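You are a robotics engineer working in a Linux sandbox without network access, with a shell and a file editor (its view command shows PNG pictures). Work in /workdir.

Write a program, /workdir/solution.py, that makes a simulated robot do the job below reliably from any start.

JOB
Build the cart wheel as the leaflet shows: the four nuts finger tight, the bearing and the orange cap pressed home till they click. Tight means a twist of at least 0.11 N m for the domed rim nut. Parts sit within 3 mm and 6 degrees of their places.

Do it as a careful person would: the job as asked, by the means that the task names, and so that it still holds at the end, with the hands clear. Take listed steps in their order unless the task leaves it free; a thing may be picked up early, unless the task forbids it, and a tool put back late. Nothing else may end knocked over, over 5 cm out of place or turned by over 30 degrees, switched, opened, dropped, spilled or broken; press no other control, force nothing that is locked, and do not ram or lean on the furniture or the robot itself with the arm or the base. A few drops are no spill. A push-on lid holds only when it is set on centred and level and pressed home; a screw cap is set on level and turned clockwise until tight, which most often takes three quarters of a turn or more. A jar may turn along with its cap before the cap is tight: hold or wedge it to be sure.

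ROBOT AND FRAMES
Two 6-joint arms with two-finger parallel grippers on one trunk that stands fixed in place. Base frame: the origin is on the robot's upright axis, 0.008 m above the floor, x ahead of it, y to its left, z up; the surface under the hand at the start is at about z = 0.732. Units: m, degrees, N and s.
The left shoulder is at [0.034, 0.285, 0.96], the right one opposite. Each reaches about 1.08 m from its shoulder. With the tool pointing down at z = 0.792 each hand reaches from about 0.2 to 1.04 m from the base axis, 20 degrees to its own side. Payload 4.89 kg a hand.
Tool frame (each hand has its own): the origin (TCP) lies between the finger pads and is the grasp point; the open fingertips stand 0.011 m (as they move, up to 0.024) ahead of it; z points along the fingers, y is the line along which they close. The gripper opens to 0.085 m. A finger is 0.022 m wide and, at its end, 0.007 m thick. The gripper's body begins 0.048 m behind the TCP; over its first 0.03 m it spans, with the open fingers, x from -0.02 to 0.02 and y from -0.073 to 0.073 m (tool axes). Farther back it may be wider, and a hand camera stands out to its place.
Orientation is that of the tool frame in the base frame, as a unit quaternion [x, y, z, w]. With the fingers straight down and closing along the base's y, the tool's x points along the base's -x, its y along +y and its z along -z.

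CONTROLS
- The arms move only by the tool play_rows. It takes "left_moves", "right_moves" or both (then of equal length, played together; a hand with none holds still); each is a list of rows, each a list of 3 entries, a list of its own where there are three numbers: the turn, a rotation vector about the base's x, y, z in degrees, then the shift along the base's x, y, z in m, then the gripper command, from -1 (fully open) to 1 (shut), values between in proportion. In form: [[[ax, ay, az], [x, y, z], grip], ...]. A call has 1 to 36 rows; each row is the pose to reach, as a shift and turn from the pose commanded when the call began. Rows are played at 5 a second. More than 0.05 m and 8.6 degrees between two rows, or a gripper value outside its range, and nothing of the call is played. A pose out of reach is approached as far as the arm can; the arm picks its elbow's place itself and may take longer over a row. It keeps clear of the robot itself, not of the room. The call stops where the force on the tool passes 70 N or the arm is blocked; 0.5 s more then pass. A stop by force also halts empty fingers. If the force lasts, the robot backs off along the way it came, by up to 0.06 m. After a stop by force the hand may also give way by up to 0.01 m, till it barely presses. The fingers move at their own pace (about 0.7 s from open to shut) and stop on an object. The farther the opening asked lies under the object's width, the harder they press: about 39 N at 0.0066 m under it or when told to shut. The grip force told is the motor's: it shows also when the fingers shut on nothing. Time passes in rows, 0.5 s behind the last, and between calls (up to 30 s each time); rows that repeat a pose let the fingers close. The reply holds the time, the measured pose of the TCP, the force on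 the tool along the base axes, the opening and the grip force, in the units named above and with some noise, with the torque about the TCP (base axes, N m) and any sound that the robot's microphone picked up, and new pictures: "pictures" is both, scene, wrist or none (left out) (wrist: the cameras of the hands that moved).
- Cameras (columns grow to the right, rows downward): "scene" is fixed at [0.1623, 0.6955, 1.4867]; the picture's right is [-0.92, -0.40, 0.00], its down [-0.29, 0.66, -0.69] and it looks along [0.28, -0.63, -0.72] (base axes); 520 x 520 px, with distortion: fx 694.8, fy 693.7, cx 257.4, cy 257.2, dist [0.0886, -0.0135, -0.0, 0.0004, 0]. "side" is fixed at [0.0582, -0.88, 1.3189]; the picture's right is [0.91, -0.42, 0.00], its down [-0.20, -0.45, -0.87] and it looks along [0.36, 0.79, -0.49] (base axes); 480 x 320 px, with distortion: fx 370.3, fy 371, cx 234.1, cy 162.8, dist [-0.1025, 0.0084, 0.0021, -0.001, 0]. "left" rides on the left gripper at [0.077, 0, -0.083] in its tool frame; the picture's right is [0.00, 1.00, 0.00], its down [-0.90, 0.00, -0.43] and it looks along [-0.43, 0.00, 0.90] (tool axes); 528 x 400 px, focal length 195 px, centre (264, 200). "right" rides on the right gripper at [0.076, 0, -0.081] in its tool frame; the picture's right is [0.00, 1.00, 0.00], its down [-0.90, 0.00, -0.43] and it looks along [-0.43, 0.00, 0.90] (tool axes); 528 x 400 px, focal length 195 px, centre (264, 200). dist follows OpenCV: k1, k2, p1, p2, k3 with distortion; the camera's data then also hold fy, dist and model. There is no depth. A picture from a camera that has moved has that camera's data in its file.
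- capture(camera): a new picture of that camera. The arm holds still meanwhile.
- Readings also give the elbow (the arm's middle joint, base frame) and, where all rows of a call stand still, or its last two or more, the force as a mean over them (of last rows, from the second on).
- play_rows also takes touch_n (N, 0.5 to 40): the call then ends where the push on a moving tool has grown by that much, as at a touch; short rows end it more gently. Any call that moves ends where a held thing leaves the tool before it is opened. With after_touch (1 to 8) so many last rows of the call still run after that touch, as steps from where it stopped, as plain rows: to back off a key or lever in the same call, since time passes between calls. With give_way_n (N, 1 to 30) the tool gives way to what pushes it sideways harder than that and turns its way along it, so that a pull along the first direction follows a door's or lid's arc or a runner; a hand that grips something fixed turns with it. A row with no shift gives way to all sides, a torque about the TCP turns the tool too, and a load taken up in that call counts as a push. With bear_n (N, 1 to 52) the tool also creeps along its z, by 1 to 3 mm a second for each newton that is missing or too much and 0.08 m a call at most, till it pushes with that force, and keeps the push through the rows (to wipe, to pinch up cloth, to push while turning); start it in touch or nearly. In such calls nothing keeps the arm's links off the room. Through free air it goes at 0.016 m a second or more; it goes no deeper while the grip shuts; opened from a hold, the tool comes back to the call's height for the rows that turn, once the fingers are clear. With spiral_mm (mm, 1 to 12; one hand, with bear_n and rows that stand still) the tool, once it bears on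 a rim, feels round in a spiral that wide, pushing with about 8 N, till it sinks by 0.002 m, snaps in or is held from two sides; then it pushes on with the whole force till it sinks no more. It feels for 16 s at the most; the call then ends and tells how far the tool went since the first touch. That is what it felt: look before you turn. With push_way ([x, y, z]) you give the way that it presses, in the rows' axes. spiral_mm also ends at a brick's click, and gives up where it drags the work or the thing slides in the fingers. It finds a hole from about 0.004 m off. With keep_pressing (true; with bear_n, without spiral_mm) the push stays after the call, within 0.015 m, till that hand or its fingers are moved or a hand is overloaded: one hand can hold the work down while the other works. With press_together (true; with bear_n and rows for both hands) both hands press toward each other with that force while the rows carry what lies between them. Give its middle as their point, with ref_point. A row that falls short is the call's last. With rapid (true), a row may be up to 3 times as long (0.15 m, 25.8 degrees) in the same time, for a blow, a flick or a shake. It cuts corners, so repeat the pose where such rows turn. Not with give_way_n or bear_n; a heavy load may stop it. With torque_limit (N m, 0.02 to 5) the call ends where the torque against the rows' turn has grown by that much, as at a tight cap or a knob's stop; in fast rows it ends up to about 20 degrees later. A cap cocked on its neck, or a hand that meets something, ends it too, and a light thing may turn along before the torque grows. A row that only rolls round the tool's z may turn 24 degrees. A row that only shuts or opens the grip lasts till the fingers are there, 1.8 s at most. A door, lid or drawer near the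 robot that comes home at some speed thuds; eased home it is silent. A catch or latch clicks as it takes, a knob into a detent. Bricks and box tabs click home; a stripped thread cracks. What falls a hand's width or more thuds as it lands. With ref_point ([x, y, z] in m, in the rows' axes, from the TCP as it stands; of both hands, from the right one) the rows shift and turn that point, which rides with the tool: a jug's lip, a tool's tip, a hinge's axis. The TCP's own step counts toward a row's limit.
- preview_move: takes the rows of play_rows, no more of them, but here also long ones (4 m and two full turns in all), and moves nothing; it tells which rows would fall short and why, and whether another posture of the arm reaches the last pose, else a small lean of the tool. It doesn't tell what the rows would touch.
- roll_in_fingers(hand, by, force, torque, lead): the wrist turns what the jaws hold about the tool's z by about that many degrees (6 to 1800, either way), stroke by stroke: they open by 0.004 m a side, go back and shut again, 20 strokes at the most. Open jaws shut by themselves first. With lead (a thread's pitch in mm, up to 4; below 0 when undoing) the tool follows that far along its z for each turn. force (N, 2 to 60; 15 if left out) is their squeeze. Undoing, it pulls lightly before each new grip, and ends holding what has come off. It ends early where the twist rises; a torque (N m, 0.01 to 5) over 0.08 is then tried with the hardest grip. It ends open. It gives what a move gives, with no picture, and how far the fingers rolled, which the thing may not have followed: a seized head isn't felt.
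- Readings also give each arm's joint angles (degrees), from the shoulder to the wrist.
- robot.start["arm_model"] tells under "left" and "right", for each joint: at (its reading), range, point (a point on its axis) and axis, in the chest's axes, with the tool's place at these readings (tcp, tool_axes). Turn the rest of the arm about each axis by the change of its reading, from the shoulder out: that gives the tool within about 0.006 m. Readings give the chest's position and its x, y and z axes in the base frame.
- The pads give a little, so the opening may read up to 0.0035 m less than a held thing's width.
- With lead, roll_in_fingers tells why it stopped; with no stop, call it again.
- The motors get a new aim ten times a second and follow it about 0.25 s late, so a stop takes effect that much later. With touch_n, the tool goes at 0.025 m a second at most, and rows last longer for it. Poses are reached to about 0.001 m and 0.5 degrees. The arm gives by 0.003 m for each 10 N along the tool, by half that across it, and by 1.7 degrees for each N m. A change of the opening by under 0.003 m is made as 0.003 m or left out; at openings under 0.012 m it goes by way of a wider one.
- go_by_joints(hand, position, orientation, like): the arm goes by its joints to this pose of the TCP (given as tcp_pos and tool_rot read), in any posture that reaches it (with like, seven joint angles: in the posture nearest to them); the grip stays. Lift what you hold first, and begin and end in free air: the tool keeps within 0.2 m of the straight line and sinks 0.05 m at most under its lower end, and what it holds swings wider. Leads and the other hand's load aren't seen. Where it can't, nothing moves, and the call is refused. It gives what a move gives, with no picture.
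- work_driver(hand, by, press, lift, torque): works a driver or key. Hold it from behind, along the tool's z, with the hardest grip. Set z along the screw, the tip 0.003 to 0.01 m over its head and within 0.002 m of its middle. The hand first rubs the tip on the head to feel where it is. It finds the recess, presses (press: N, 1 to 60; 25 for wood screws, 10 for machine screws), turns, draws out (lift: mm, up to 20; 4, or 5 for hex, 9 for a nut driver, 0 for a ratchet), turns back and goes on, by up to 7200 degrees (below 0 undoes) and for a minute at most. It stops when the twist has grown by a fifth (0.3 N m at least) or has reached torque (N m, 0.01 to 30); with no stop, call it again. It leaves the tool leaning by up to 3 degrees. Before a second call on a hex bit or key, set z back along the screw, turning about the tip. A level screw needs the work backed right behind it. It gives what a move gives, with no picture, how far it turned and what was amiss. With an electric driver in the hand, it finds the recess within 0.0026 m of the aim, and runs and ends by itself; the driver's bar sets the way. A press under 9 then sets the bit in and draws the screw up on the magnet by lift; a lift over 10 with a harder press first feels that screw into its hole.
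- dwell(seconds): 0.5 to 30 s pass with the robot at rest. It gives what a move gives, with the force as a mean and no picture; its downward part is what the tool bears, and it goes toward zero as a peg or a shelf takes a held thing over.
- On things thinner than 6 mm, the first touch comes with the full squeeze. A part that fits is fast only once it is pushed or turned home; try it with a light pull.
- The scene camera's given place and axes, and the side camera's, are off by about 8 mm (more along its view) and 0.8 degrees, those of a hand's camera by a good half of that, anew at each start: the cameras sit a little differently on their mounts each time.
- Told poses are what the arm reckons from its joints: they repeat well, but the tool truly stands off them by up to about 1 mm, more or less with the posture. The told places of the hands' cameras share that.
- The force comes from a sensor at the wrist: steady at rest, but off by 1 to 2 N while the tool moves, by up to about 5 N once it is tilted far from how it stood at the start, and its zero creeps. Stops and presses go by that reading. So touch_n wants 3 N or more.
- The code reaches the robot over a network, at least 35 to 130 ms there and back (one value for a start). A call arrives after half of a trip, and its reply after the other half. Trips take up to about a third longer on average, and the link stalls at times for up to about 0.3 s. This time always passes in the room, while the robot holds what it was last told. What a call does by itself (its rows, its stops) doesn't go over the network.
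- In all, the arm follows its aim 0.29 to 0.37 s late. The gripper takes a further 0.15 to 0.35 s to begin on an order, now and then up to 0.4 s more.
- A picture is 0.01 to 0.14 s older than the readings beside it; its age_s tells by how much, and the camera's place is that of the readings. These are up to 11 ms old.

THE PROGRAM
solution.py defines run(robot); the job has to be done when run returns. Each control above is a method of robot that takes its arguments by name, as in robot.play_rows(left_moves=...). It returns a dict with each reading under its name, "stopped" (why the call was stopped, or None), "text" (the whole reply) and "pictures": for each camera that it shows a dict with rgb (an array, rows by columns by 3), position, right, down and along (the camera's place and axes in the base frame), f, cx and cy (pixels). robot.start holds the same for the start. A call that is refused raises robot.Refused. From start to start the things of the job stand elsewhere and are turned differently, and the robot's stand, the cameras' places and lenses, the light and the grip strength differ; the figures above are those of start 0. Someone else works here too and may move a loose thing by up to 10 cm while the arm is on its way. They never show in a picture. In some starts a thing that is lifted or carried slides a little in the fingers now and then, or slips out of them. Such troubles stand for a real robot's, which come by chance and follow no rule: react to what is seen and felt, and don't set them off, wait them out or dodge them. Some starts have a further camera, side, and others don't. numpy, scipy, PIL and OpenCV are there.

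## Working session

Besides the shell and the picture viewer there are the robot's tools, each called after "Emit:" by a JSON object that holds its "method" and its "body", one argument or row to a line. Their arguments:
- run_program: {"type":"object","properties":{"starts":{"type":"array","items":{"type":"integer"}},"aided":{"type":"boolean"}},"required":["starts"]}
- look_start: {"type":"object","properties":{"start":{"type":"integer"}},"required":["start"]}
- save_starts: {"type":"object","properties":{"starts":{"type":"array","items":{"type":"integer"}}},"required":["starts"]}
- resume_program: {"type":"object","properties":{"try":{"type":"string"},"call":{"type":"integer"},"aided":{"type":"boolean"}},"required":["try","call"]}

Start 0 reads:
t: 0.0
left_tcp_pos: [0.6103, 0.176, 1.0283]
left_tool_rot: [0.0, 1.0, -0.001, 0.0]
left_wrist_force: [0.0, 0.0, 0.0]
left_wrist_torque: [0.0, 0.0, 0.0]
left_grip_width: 0.0852
left_grasp_force: 0.0
left_joint angles: [11.0, 14.7, 0.0, 90.2, 104.9, 90.0, 11.0]
left_elbow: [0.1652, 0.393, 1.371]
right_tcp_pos: [0.6336, -0.4452, 1.0151]
right_tool_rot: [0.0, 1.0, 0.0, 0.0]
right_wrist_force: [0.0, 0.0, 0.0]
right_wrist_torque: [0.0, 0.0, 0.0]
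right_grip_width: 0.0852
right_grasp_force: 0.1
right_joint angles: [-16.0, 11.5, 0.0, 96.2, 107.7, 90.0, -16.0]
right_elbow: [0.1439, -0.437, 1.3759]
chest position: [0.0001, 0.0001, 0.9599]
chest axes: [[1.0, 0.0, 0.0], [0.0, 1.0, 0.0], [0.0, 0.0, 1.0]]
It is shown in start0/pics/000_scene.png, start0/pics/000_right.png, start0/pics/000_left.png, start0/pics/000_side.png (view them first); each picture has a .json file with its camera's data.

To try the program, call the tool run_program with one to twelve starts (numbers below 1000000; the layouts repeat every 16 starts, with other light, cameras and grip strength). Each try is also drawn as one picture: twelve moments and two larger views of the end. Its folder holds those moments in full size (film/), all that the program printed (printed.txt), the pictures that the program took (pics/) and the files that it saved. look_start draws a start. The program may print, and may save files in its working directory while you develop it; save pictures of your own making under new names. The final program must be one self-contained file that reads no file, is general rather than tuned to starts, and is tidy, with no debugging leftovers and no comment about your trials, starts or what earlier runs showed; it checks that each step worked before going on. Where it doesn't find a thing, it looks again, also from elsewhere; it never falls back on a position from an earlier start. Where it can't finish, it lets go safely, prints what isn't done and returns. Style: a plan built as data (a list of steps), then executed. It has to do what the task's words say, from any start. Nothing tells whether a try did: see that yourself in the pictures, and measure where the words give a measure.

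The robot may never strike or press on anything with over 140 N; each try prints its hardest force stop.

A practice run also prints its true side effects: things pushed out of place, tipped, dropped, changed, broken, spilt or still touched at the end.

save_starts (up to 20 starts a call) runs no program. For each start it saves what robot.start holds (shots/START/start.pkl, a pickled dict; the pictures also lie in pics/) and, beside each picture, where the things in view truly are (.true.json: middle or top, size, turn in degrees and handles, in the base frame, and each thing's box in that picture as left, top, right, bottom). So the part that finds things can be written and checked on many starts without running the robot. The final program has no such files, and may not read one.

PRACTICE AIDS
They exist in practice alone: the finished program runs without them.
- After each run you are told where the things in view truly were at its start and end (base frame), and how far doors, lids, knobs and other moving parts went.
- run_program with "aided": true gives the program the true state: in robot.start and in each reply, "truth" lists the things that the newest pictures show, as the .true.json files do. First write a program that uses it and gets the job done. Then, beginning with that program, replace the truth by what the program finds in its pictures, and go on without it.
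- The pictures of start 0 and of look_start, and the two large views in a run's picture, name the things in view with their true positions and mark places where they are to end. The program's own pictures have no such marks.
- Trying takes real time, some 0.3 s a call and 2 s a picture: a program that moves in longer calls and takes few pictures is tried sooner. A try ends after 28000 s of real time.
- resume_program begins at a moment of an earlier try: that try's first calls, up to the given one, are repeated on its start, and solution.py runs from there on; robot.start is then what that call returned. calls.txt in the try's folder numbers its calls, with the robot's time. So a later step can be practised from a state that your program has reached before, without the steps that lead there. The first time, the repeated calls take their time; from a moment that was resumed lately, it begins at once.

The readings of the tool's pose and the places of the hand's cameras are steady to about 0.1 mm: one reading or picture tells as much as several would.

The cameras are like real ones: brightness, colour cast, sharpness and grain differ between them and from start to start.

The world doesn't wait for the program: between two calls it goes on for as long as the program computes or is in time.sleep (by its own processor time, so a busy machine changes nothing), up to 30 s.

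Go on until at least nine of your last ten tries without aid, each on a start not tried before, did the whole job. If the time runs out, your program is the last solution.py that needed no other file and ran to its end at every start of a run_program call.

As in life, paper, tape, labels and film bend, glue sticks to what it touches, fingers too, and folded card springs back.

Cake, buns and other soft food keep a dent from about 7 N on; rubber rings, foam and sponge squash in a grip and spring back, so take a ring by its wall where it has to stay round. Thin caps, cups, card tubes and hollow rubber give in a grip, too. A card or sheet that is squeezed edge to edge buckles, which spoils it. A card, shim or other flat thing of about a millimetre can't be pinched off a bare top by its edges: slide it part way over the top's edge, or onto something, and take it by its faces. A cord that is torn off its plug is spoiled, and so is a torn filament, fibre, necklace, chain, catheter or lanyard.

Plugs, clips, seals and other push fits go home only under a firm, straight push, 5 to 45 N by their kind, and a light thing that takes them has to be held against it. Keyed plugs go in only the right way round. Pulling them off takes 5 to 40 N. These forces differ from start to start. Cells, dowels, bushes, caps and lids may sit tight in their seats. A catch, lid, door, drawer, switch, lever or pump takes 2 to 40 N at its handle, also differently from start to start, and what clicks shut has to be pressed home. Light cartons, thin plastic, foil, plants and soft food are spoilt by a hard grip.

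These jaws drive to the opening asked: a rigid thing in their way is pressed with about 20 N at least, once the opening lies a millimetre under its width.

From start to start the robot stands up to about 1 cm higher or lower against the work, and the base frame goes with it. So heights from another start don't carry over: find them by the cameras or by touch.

```bash
cd /workdir; ls -laR . | head -50; cat start0/pics/*.json; nproc; free -g; python3 -c "import cv2, scipy, numpy; print(cv2.__version__, scipy.__version__, numpy.__version__)"
```

```text
.:
total 16
drwxr-xr-x  4 agent agent 4096 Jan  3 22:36 .
drwxr-xr-x 22 root  root  4096 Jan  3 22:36 ..
drwxr-xr-x  2 agent agent 4096 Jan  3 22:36 pics
drwxr-xr-x  3 agent agent 4096 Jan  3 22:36 start0

./pics:
total 8
drwxr-xr-x 2 agent agent 4096 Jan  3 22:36 .
drwxr-xr-x 4 agent agent 4096 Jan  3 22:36 ..

./start0:
total 12
drwxr-xr-x 3 agent agent 4096 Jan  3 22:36 .
drwxr-xr-x 4 agent agent 4096 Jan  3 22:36 ..
drwxr-xr-x 2 agent agent 4096 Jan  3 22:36 pics

./start0/pics:
total 1208
drwxr-xr-x 2 agent agent   4096 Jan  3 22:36 .
drwxr-xr-x 3 agent agent   4096 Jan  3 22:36 ..
-rw-r--r-- 1 agent agent    194 Jan  1  1970 000_left.json
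-rw-r--r-- 1 agent agent 297477 Jan  1  1970 000_left.png
-rw-r--r-- 1 agent agent    196 Jan  1  1970 000_right.json
-rw-r--r-- 1 agent agent 278831 Jan  1  1970 000_right.png
-rw-r--r-- 1 agent agent    272 Jan  1  1970 000_scene.json
-rw-r--r-- 1 agent agent 364870 Jan  1  1970 000_scene.png
-rw-r--r-- 1 agent agent    274 Jan  1  1970 000_side.json
-rw-r--r-- 1 agent agent 259681 Jan  1  1970 000_side.png
{"position": [0.5332, 0.1757, 1.1111], "right": [-0.0, 1.0, -0.0015], "down": [0.9027, 0.0007, 0.4304], "along": [0.4304, -0.0014, -0.9027], "f": 195.1, "cx": 264.0, "cy": 200.0, "age_s": 0.038}{"position": [0.5575, -0.4453, 1.0966], "right": [0.0002, 1.0, -0.0006], "down": [0.9028, 0.0001, 0.4303], "along": [0.4303, -0.0006, -0.9028], "f": 195.1, "cx": 264.0, "cy": 200.0, "age_s": 0.04}{"position": [0.1623, 0.6955, 1.4867], "right": [-0.9152, -0.403, 0.0], "down": [-0.2914, 0.6617, -0.6908], "along": [0.2784, -0.6322, -0.723], "f": 694.8, "cx": 257.4, "cy": 257.2, "fy": 693.7, "dist": [0.0886, -0.0135, -0.0, 0.0004, 0], "model": "radial", "age_s": 0.03}{"position": [0.0582, -0.88, 1.3189], "right": [0.9089, -0.417, 0.0], "down": [-0.2045, -0.4457, -0.8715], "along": [0.3635, 0.7921, -0.4903], "f": 370.3, "cx": 234.1, "cy": 162.8, "fy": 371.0, "dist": [-0.1025, 0.0084, 0.0021, -0.001, 0], "model": "radial", "age_s": 0.015}2
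               total        used        free      shared  buff/cache   available
Mem:               3           0           3           0           0           3
Swap:              0           0           0
4.12.0 1.16.1 2.3.5
```

View /workdir/start0/pics/000_scene.png

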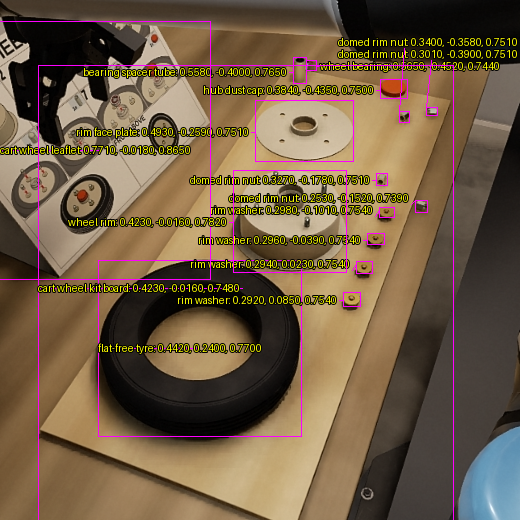

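View /workdir/start0/pics/000_right.png

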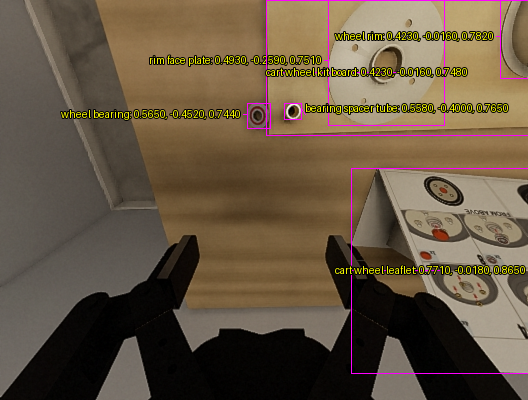

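View /workdir/start0/pics/000_left.png

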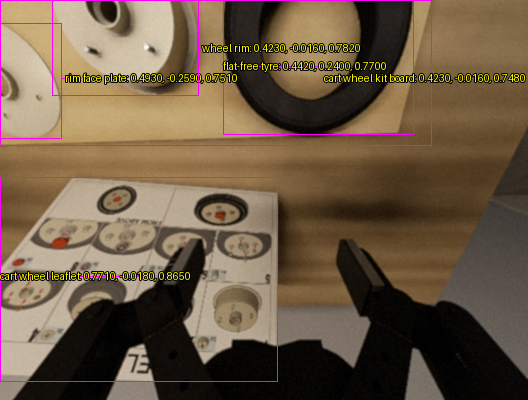

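View /workdir/start0/pics/000_side.png

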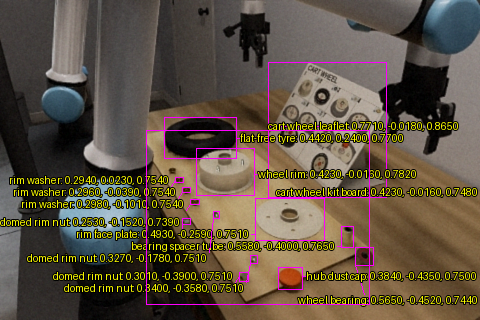

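Emit:
{"method": "save_starts", "body": {
  "starts": [0,1,2,3,4,5,6,7,8,9,10,11,12,13,14,15]
}}

```text
shots/0: start.pkl, pics/000_scene.true.json, pics/000_right.true.json, pics/000_left.true.json, pics/000_side.true.json
shots/1: start.pkl, pics/000_scene.true.json, pics/000_right.true.json, pics/000_left.true.json, pics/000_side.true.json
shots/2: start.pkl, pics/000_scene.true.json, pics/000_right.true.json, pics/000_left.true.json, pics/000_side.true.json
shots/3: start.pkl, pics/000_scene.true.json, pics/000_right.true.json, pics/000_left.true.json, pics/000_side.true.json
shots/4: start.pkl, pics/000_scene.true.json, pics/000_right.true.json, pics/000_left.true.json, pics/000_side.true.json
shots/5: start.pkl, pics/000_scene.true.json, pics/000_right.true.json, pics/000_left.true.json, pics/000_side.true.json
shots/6: start.pkl, pics/000_scene.true.json, pics/000_right.true.json, pics/000_left.true.json, pics/000_side.true.json
shots/7: start.pkl, pics/000_scene.true.json, pics/000_right.true.json, pics/000_left.true.json, pics/000_side.true.json
shots/8: start.pkl, pics/000_scene.true.json, pics/000_right.true.json, pics/000_left.true.json, pics/000_side.true.json
shots/9: start.pkl, pics/000_scene.true.json, pics/000_right.true.json, pics/000_left.true.json, pics/000_side.true.json
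shots/10: start.pkl, pics/000_scene.true.json, pics/000_right.true.json, pics/000_left.true.json, pics/000_side.true.json
shots/11: start.pkl, pics/000_scene.true.json, pics/000_right.true.json, pics/000_left.true.json, pics/000_side.true.json
shots/12: start.pkl, pics/000_scene.true.json, pics/000_right.true.json, pics/000_left.true.json, pics/000_side.true.json
shots/13: start.pkl, pics/000_scene.true.json, pics/000_right.true.json, pics/000_left.true.json, pics/000_side.true.json
shots/14: start.pkl, pics/000_scene.true.json, pics/000_right.true.json, pics/000_left.true.json, pics/000_side.true.json
shots/15: start.pkl, pics/000_scene.true.json, pics/000_right.true.json, pics/000_left.true.json, pics/000_side.true.json
```

```bash
cd /workdir; ls -la shots/0 shots/0/pics; python3 - <<'E'
import json,pickle
d=json.load(open('shots/0/pics/000_scene.true.json'))
print(type(d))
for x in (d if isinstance(d,list) else d.items()): print(x)
s=pickle.load(open('shots/0/start.pkl','rb'))
for k,v in s.items():
    if k!='pictures': print(k,':',v)
    else:
        for c,p in v.items(): print(c,{a:(b if a!='rgb' else (b.shape,b.dtype)) for a,b in p.items()})
E
```

```text
shots/0:
total 2500
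drwxr-xr-x  3 agent agent    4096 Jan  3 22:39 .
drwxr-xr-x 18 agent agent    4096 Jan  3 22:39 ..
drwxr-xr-x  2 agent agent    4096 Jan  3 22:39 pics
-rw-r--r--  1 agent agent 2544467 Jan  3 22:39 start.pkl

shots/0/pics:
total 1212
drwxr-xr-x 2 agent agent   4096 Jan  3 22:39 .
drwxr-xr-x 3 agent agent   4096 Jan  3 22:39 ..
-rw-r--r-- 1 agent agent    194 Jan  1  1970 000_left.json
-rw-r--r-- 1 agent agent 304450 Jan  1  1970 000_left.png
-rw-r--r-- 1 agent agent   2493 Jan  1  1970 000_left.true.json
-rw-r--r-- 1 agent agent    196 Jan  1  1970 000_right.json
-rw-r--r-- 1 agent agent 278581 Jan  1  1970 000_right.png
-rw-r--r-- 1 agent agent   2531 Jan  1  1970 000_right.true.json
-rw-r--r-- 1 agent agent    272 Jan  1  1970 000_scene.json
-rw-r--r-- 1 agent agent 353585 Jan  1  1970 000_scene.png
-rw-r--r-- 1 agent agent   2818 Jan  1  1970 000_scene.true.json
-rw-r--r-- 1 agent agent    274 Jan  1  1970 000_side.json
-rw-r--r-- 1 agent agent 251806 Jan  1  1970 000_side.png
-rw-r--r-- 1 agent agent   2798 Jan  1  1970 000_side.true.json
<class 'dict'>
('time_s', 0.0)
('things', [{'name': 'flat-free tyre', 'centre': [0.442, 0.24, 0.77], 'size': [0.25, 0.25, 0.053], 'yaw': 180.0, 'tilt': 0, 'foot_top_z': [0.744, 0.797], 'box': [98, 260, 301, 436]}, {'name': 'rim face plate', 'centre': [0.493, -0.259, 0.751], 'size': [0.172, 0.172, 0.014], 'yaw': -68.0, 'tilt': 0, 'foot_top_z': [0.744, 0.758], 'box': [255, 100, 353, 161]}, {'name': 'bearing spacer tube', 'centre': [0.558, -0.4, 0.765], 'size': [0.022, 0.021, 0.042], 'yaw': -3.0, 'tilt': 0, 'foot_top_z': [0.744, 0.786], 'box': [293, 57, 306, 83]}, {'name': 'rim washer', 'centre': [0.292, 0.085, 0.754], 'size': [0.023, 0.023, 0.002], 'yaw': -88.0, 'tilt': 0, 'foot_top_z': [0.753, 0.755], 'box': [343, 292, 360, 306]}, {'name':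 'rim washer', 'centre': [0.294, 0.023, 0.754], 'size': [0.023, 0.023, 0.002], 'yaw': -88.0, 'tilt': 0, 'foot_top_z': [0.753, 0.755], 'box': [356, 261, 372, 273]}, {'name': 'rim washer', 'centre': [0.296, -0.039, 0.754], 'size': [0.023, 0.023, 0.002], 'yaw': -88.0, 'tilt': 0, 'foot_top_z': [0.753, 0.755], 'box': [367, 233, 384, 244]}, {'name': 'rim washer', 'centre': [0.298, -0.101, 0.754], 'size': [0.023, 0.023, 0.002], 'yaw': -88.0, 'tilt': 0, 'foot_top_z': [0.753, 0.755], 'box': [379, 207, 394, 217]}, {'name': 'wheel bearing', 'centre': [0.565, -0.452, 0.744], 'size': [0.04, 0.04, 0.013], 'yaw': -81.0, 'tilt': 23, 'foot_top_z': [0.73, 0.759], 'box': [306, 60, 316, 70]}, {'name': 'hub dust cap', 'centre': [0.384, -0.435, 0.75], 'size': [0.047, 0.047, 0.012], 'yaw': 38.0, 'tilt': 0, 'foot_top_z': [0.744, 0.756], 'box': [380, 79, 407, 98]}, {'name': 'domed rim nut', 'centre': [0.253, -0.152, 0.739], 'size': [0.015, 0.013, 0.017], 'yaw': -94.0, 'tilt': 90, 'foot_top_z': [0.732, 0.745], 'box': [415, 200, 427, 212]}, {'name': 'domed rim nut', 'centre': [0.301, -0.39, 0.751], 'size': [0.015, 0.013, 0.017], 'yaw': 109.0, 'tilt': 90, 'foot_top_z': [0.744, 0.757], 'box': [426, 107, 437, 115]}, {'name': 'domed rim nut', 'centre': [0.327, -0.178, 0.751], 'size': [0.015, 0.013, 0.017], 'yaw': 1.0, 'tilt': 90, 'foot_top_z': [0.744, 0.757], 'box': [376, 173, 387, 185]}, {'name': 'domed rim nut', 'centre': [0.34, -0.358, 0.751], 'size': [0.015, 0.013, 0.017], 'yaw': -19.0, 'tilt': 90, 'foot_top_z': [0.744, 0.757], 'box': [399, 111, 409, 122]}, {'name': 'cart wheel leaflet', 'centre': [0.771, -0.018, 0.865], 'size': [0.42, 0.193, 0.265], 'yaw': -94.0, 'tilt': 0, 'foot_top_z': [0.732, 0.997], 'box': [-11, 21, 210, 279]}, {'name': 'wheel rim', 'centre': [0.423, -0.016, 0.782], 'size': [0.172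, 0.172, 0.076], 'yaw': -88.0, 'tilt': 0, 'foot_top_z': [0.744, 0.82], 'box': [233, 170, 346, 272]}, {'name': 'cart wheel kit board', 'centre': [0.423, -0.016, 0.748], 'size': [0.85, 0.32, 0.032], 'yaw': -88.0, 'tilt': 0, 'foot_top_z': [0.732, 0.764], 'box': [38, 65, 453, 525]}])
stopped : None
text : t: 0.0
left_tcp_pos: [0.6103, 0.176, 1.0283]
left_tool_rot: [0.0, 1.0, -0.001, 0.0]
left_wrist_force: [0.0, 0.0, 0.0]
left_wrist_torque: [0.0, 0.0, 0.0]
left_grip_width: 0.0852
left_grasp_force: 0.0
left_joint angles: [11.0, 14.7, 0.0, 90.2, 104.9, 90.0, 11.0]
left_elbow: [0.1652, 0.393, 1.371]
right_tcp_pos: [0.6336, -0.4452, 1.0151]
right_tool_rot: [0.0, 1.0, 0.0, 0.0]
right_wrist_force: [0.0, 0.0, 0.0]
right_wrist_torque: [0.0, 0.0, 0.0]
right_grip_width: 0.0852
right_grasp_force: 0.1
right_joint angles: [-16.0, 11.5, 0.0, 96.2, 107.7, 90.0, -16.0]
right_elbow: [0.1439, -0.437, 1.3759]
chest position: [0.0001, 0.0001, 0.9599]
chest axes: [[1.0, 0.0, 0.0], [0.0, 1.0, 0.0], [0.0, 0.0, 1.0]]
t : 0.0
left_tcp_pos : [0.6103, 0.176, 1.0283]
left_tool_rot : [0.0, 1.0, -0.001, 0.0]
left_wrist_force : [0.0, 0.0, 0.0]
left_wrist_torque : [0.0, 0.0, 0.0]
left_grip_width : 0.0852
left_grasp_force : 0.0
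left_joint angles : [11.0, 14.7, 0.0, 90.2, 104.9, 90.0, 11.0]
left_elbow : [0.1652, 0.393, 1.371]
right_tcp_pos : [0.6336, -0.4452, 1.0151]
right_tool_rot : [0.0, 1.0, 0.0, 0.0]
right_wrist_force : [0.0, 0.0, 0.0]
right_wrist_torque : [0.0, 0.0, 0.0]
right_grip_width : 0.0852
right_grasp_force : 0.1
right_joint angles : [-16.0, 11.5, 0.0, 96.2, 107.7, 90.0, -16.0]
right_elbow : [0.1439, -0.437, 1.3759]
chest position : [0.0001, 0.0001, 0.9599]
chest axes : [[1.0, 0.0, 0.0], [0.0, 1.0, 0.0], [0.0, 0.0, 1.0]]
scene {'position': array([0.1623, 0.6955, 1.4867]), 'right': array([-0.9152, -0.403 ,  0.    ]), 'down': array([-0.2914,  0.6617, -0.6908]), 'along': array([ 0.2784, -0.6322, -0.723 ]), 'f': 694.8, 'cx': 257.4, 'cy': 257.2, 'fy': 693.7, 'dist': array([ 0.0886, -0.0135, -0.    ,  0.0004,  0.    ]), 'model': 'radial', 'age_s': 0.03, 'rgb': ((520, 520, 3), dtype('uint8'))}
right {'position': array([ 0.5575, -0.4453,  1.0966]), 'right': array([ 2.e-04,  1.e+00, -6.e-04]), 'down': array([9.028e-01, 1.000e-04, 4.303e-01]), 'along': array([ 4.303e-01, -6.000e-04, -9.028e-01]), 'f': 195.1, 'cx': 264.0, 'cy': 200.0, 'age_s': 0.04, 'rgb': ((400, 528, 3), dtype('uint8'))}
left {'position': array([0.5332, 0.1757, 1.1111]), 'right': array([-0.    ,  1.    , -0.0015]), 'down': array([9.027e-01, 7.000e-04, 4.304e-01]), 'along': array([ 0.4304, -0.0014, -0.9027]), 'f': 195.1, 'cx': 264.0, 'cy': 200.0, 'age_s': 0.038, 'rgb': ((400, 528, 3), dtype('uint8'))}
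side {'position': array([ 0.0582, -0.88  ,  1.3189]), 'right': array([ 0.9089, -0.417 ,  0.    ]), 'down': array([-0.2045, -0.4457, -0.8715]), 'along': array([ 0.3635,  0.7921, -0.4903]), 'f': 370.3, 'cx': 234.1, 'cy': 162.8, 'fy': 371.0, 'dist': array([-0.1025,  0.0084,  0.0021, -0.001 ,  0.    ]), 'model': 'radial', 'age_s': 0.015, 'rgb': ((320, 480, 3), dtype('uint8'))}
arm_model : {'left': {'at': [11.02, 14.7, 0.0, 90.21, 104.94, 89.95, 11.03], 'range': [[-170.0, 170.0], [-95.0, 112.0], [0.0, 0.0], [2.0, 164.0], [-66.0, 273.0], [-170.0, 170.0], [-175.0, 175.0]], 'point': [[0.06, 0.42, 0.0], [0.0336, 0.2845, 0.0], [0.0336, 0.2845, 0.0], [0.1645, 0.3925, 0.4111], [0.5364, 0.3201, 0.3102], [0.5121, 0.1954, 0.3102], [0.6103, 0.1762, 0.2103]], 'axis': [[0.0, 0.0, -1.0], [0.1911, 0.9816, 0.0], [0.0, 0.0, 0.0], [0.1911, 0.9816, 0.0], [-0.1911, -0.9816, 0.0], [0.9816, -0.1911, 0.0005], [-0.0003, 0.0009, 1.0]], 'slides': [False, False, False, False, False, False, False], 'tcp': [0.6103, 0.1761, 0.0682], 'tool_axes': [[-1.0, -0.0002, -0.0003], [-0.0002, 1.0, -0.0009], [0.0003, -0.0009, -1.0]]}, 'right': {'at': [-16.0, 11.54, 0.0, 96.19, 107.73, 90.0, -15.99], 'range': [[-170.0, 170.0], [-95.0, 112.0], [0.0, 0.0], [2.0, 164.0], [-66.0, 273.0], [-170.0, 170.0], [-175.0, 175.0]], 'point': [[0.06, -0.42, 0.0], [0.098, -0.2873, 0.0], [0.098, -0.2873, 0.0], [0.1437, -0.4367, 0.4164], [0.5026, -0.5396, 0.297], [0.5376, -0.4175, 0.297], [0.6337, -0.4451, 0.197]], 'axis': [[0.0, 0.0, 1.0], [0.2756, 0.9613, 0.0], [0.0, 0.0, 0.0], [0.2756, 0.9613, 0.0], [-0.2756, -0.9613, 0.0], [-0.9613, 0.2756, -0.0001], [0.0001, 0.0, -1.0]], 'slides': [False, False, False, False, False, False, False], 'tcp': [0.6337, -0.4451, 0.055], 'tool_axes': [[-1.0, 0.0002, -0.0001], [0.0002, 1.0, 0.0], [0.0001, 0.0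, -1.0]]}}
```

```bash
cd /workdir; mkdir -p v; python3 - <<'E'
import pickle,numpy as np,cv2
ims=[]
for i in range(16):
    s=pickle.load(open(f'shots/{i}/start.pkl','rb'))
    im=np.ascontiguousarray(s['pictures']['scene']['rgb'][...,::-1]); cv2.putText(im,str(i),(5,510),0,1,(0,255,255),2); ims.append(im)
    print(i,im.shape,[ (c,p['rgb'].shape[:2],p['f']) for c,p in s['pictures'].items()],s['left_tcp_pos'],s['right_tcp_pos'], s['pictures']['scene']['position'])
for k in range(4):
    a=[cv2.resize(x,(700,700),interpolation=cv2.INTER_CUBIC) for x in ims[4*k:4*k+4]]
    cv2.imwrite(f'v/scene{k}.png',np.vstack([np.hstack(a[:2]),np.hstack(a[2:])]))
E
```

```text
0 (520, 520, 3) [('scene', (520, 520), 694.8), ('right', (400, 528), 195.1), ('left', (400, 528), 195.1), ('side', (320, 480), 370.3)] [0.6103, 0.176, 1.0283] [0.6336, -0.4452, 1.0151] [0.1623 0.6955 1.4867]
1 (520, 520, 3) [('scene', (520, 520), 603.1), ('right', (400, 528), 195.1), ('left', (400, 528), 195.1), ('side', (320, 480), 339.0)] [0.589, 0.2156, 1.1225] [0.5583, -0.3741, 1.0577] [0.0174 0.7981 1.3325]
2 (520, 520, 3) [('scene', (520, 520), 673.1), ('right', (400, 528), 195.1), ('left', (400, 528), 195.1), ('side', (320, 480), 384.9)] [0.545, 0.1309, 1.0512] [0.4823, -0.3502, 1.084] [0.1296 1.1371 1.3089]
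3 (520, 520, 3) [('scene', (520, 520), 694.8), ('right', (400, 528), 195.1), ('left', (400, 528), 195.1), ('side', (320, 480), 382.3)] [0.5288, 0.1854, 1.0843] [0.6136, -0.3318, 1.0703] [-0.2243  0.958   1.3381]
4 (520, 520, 3) [('scene', (520, 520), 593.0), ('right', (400, 528), 195.1), ('left', (400, 528), 195.1), ('side', (320, 480), 405.3)] [0.4742, -0.0201, 1.1021] [0.5074, -0.5, 1.0508] [-0.0067 -0.8886  1.4394]
5 (520, 520, 3) [('scene', (520, 520), 561.1), ('right', (400, 528), 195.1), ('left', (400, 528), 195.1), ('side', (320, 480), 367.3)] [0.608, 0.2572, 1.0704] [0.6357, -0.1886, 1.0527] [0.0055 0.8876 1.2751]
6 (520, 520, 3) [('scene', (520, 520), 587.2), ('right', (400, 528), 195.1), ('left', (400, 528), 195.1), ('side', (320, 480), 397.4)] [0.568, 0.4152, 1.0806] [0.5281, -0.1874, 1.1182] [ 0.0094 -0.8366  1.2139]
7 (520, 520, 3) [('scene', (520, 520), 538.0), ('right', (400, 528), 195.1), ('left', (400, 528), 195.1), ('side', (320, 480), 347.1)] [0.5902, 0.1724, 1.0971] [0.6408, -0.3035, 1.1158] [0.2328 0.7194 1.4359]
8 (520, 520, 3) [('scene', (520, 520), 576.3), ('right', (400, 528), 195.1), ('left', (400, 528), 195.1), ('side', (320, 480), 405.3)] [0.6181, 0.231, 1.0591] [0.6376, -0.4434, 1.0473] [ 0.228  -0.8126  1.4683]
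9 (520, 520, 3) [('scene', (520, 520), 561.3), ('right', (400, 528), 195.1), ('left', (400, 528), 195.1), ('side', (320, 480), 371.2)] [0.5467, 0.1239, 1.0911] [0.5606, -0.377, 1.1247] [0.0785 0.9107 1.1234]
10 (520, 520, 3) [('scene', (520, 520), 555.4), ('right', (400, 528), 195.1), ('left', (400, 528), 195.1), ('side', (320, 480), 370.3)] [0.5355, 0.166, 1.1081] [0.6006, -0.2902, 1.061] [0.2666 0.7708 1.5253]
11 (520, 520, 3) [('scene', (520, 520), 596.0), ('right', (400, 528), 195.1), ('left', (400, 528), 195.1), ('side', (320, 480), 384.1)] [0.5292, 0.1843, 1.1084] [0.5391, -0.3439, 1.0403] [0.2257 0.724  1.4961]
12 (520, 520, 3) [('scene', (520, 520), 694.8), ('right', (400, 528), 195.1), ('left', (400, 528), 195.1), ('side', (320, 480), 333.6)] [0.5375, 0.1593, 1.0849] [0.6102, -0.3235, 1.1054] [ 0.4972 -1.1368  1.711 ]
13 (520, 520, 3) [('scene', (520, 520), 537.0), ('right', (400, 528), 195.1), ('left', (400, 528), 195.1), ('side', (320, 480), 405.3)] [0.6972, 0.3813, 1.0621] [0.5321, -0.1742, 1.1103] [ 0.325  -0.7451  1.5407]
14 (520, 520, 3) [('scene', (520, 520), 513.3), ('right', (400, 528), 195.1), ('left', (400, 528), 195.1), ('side', (320, 480), 359.0)] [0.5475, 0.1225, 1.0971] [0.6034, -0.4201, 1.1268] [ 0.1462 -0.7432  1.4442]
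15 (520, 520, 3) [('scene', (520, 520), 647.1), ('right', (400, 528), 195.1), ('left', (400, 528), 195.1), ('side', (320, 480), 405.3)] [0.5937, 0.3067, 1.0408] [0.5762, -0.2113, 1.0581] [0.0117 0.9222 1.1476]
```

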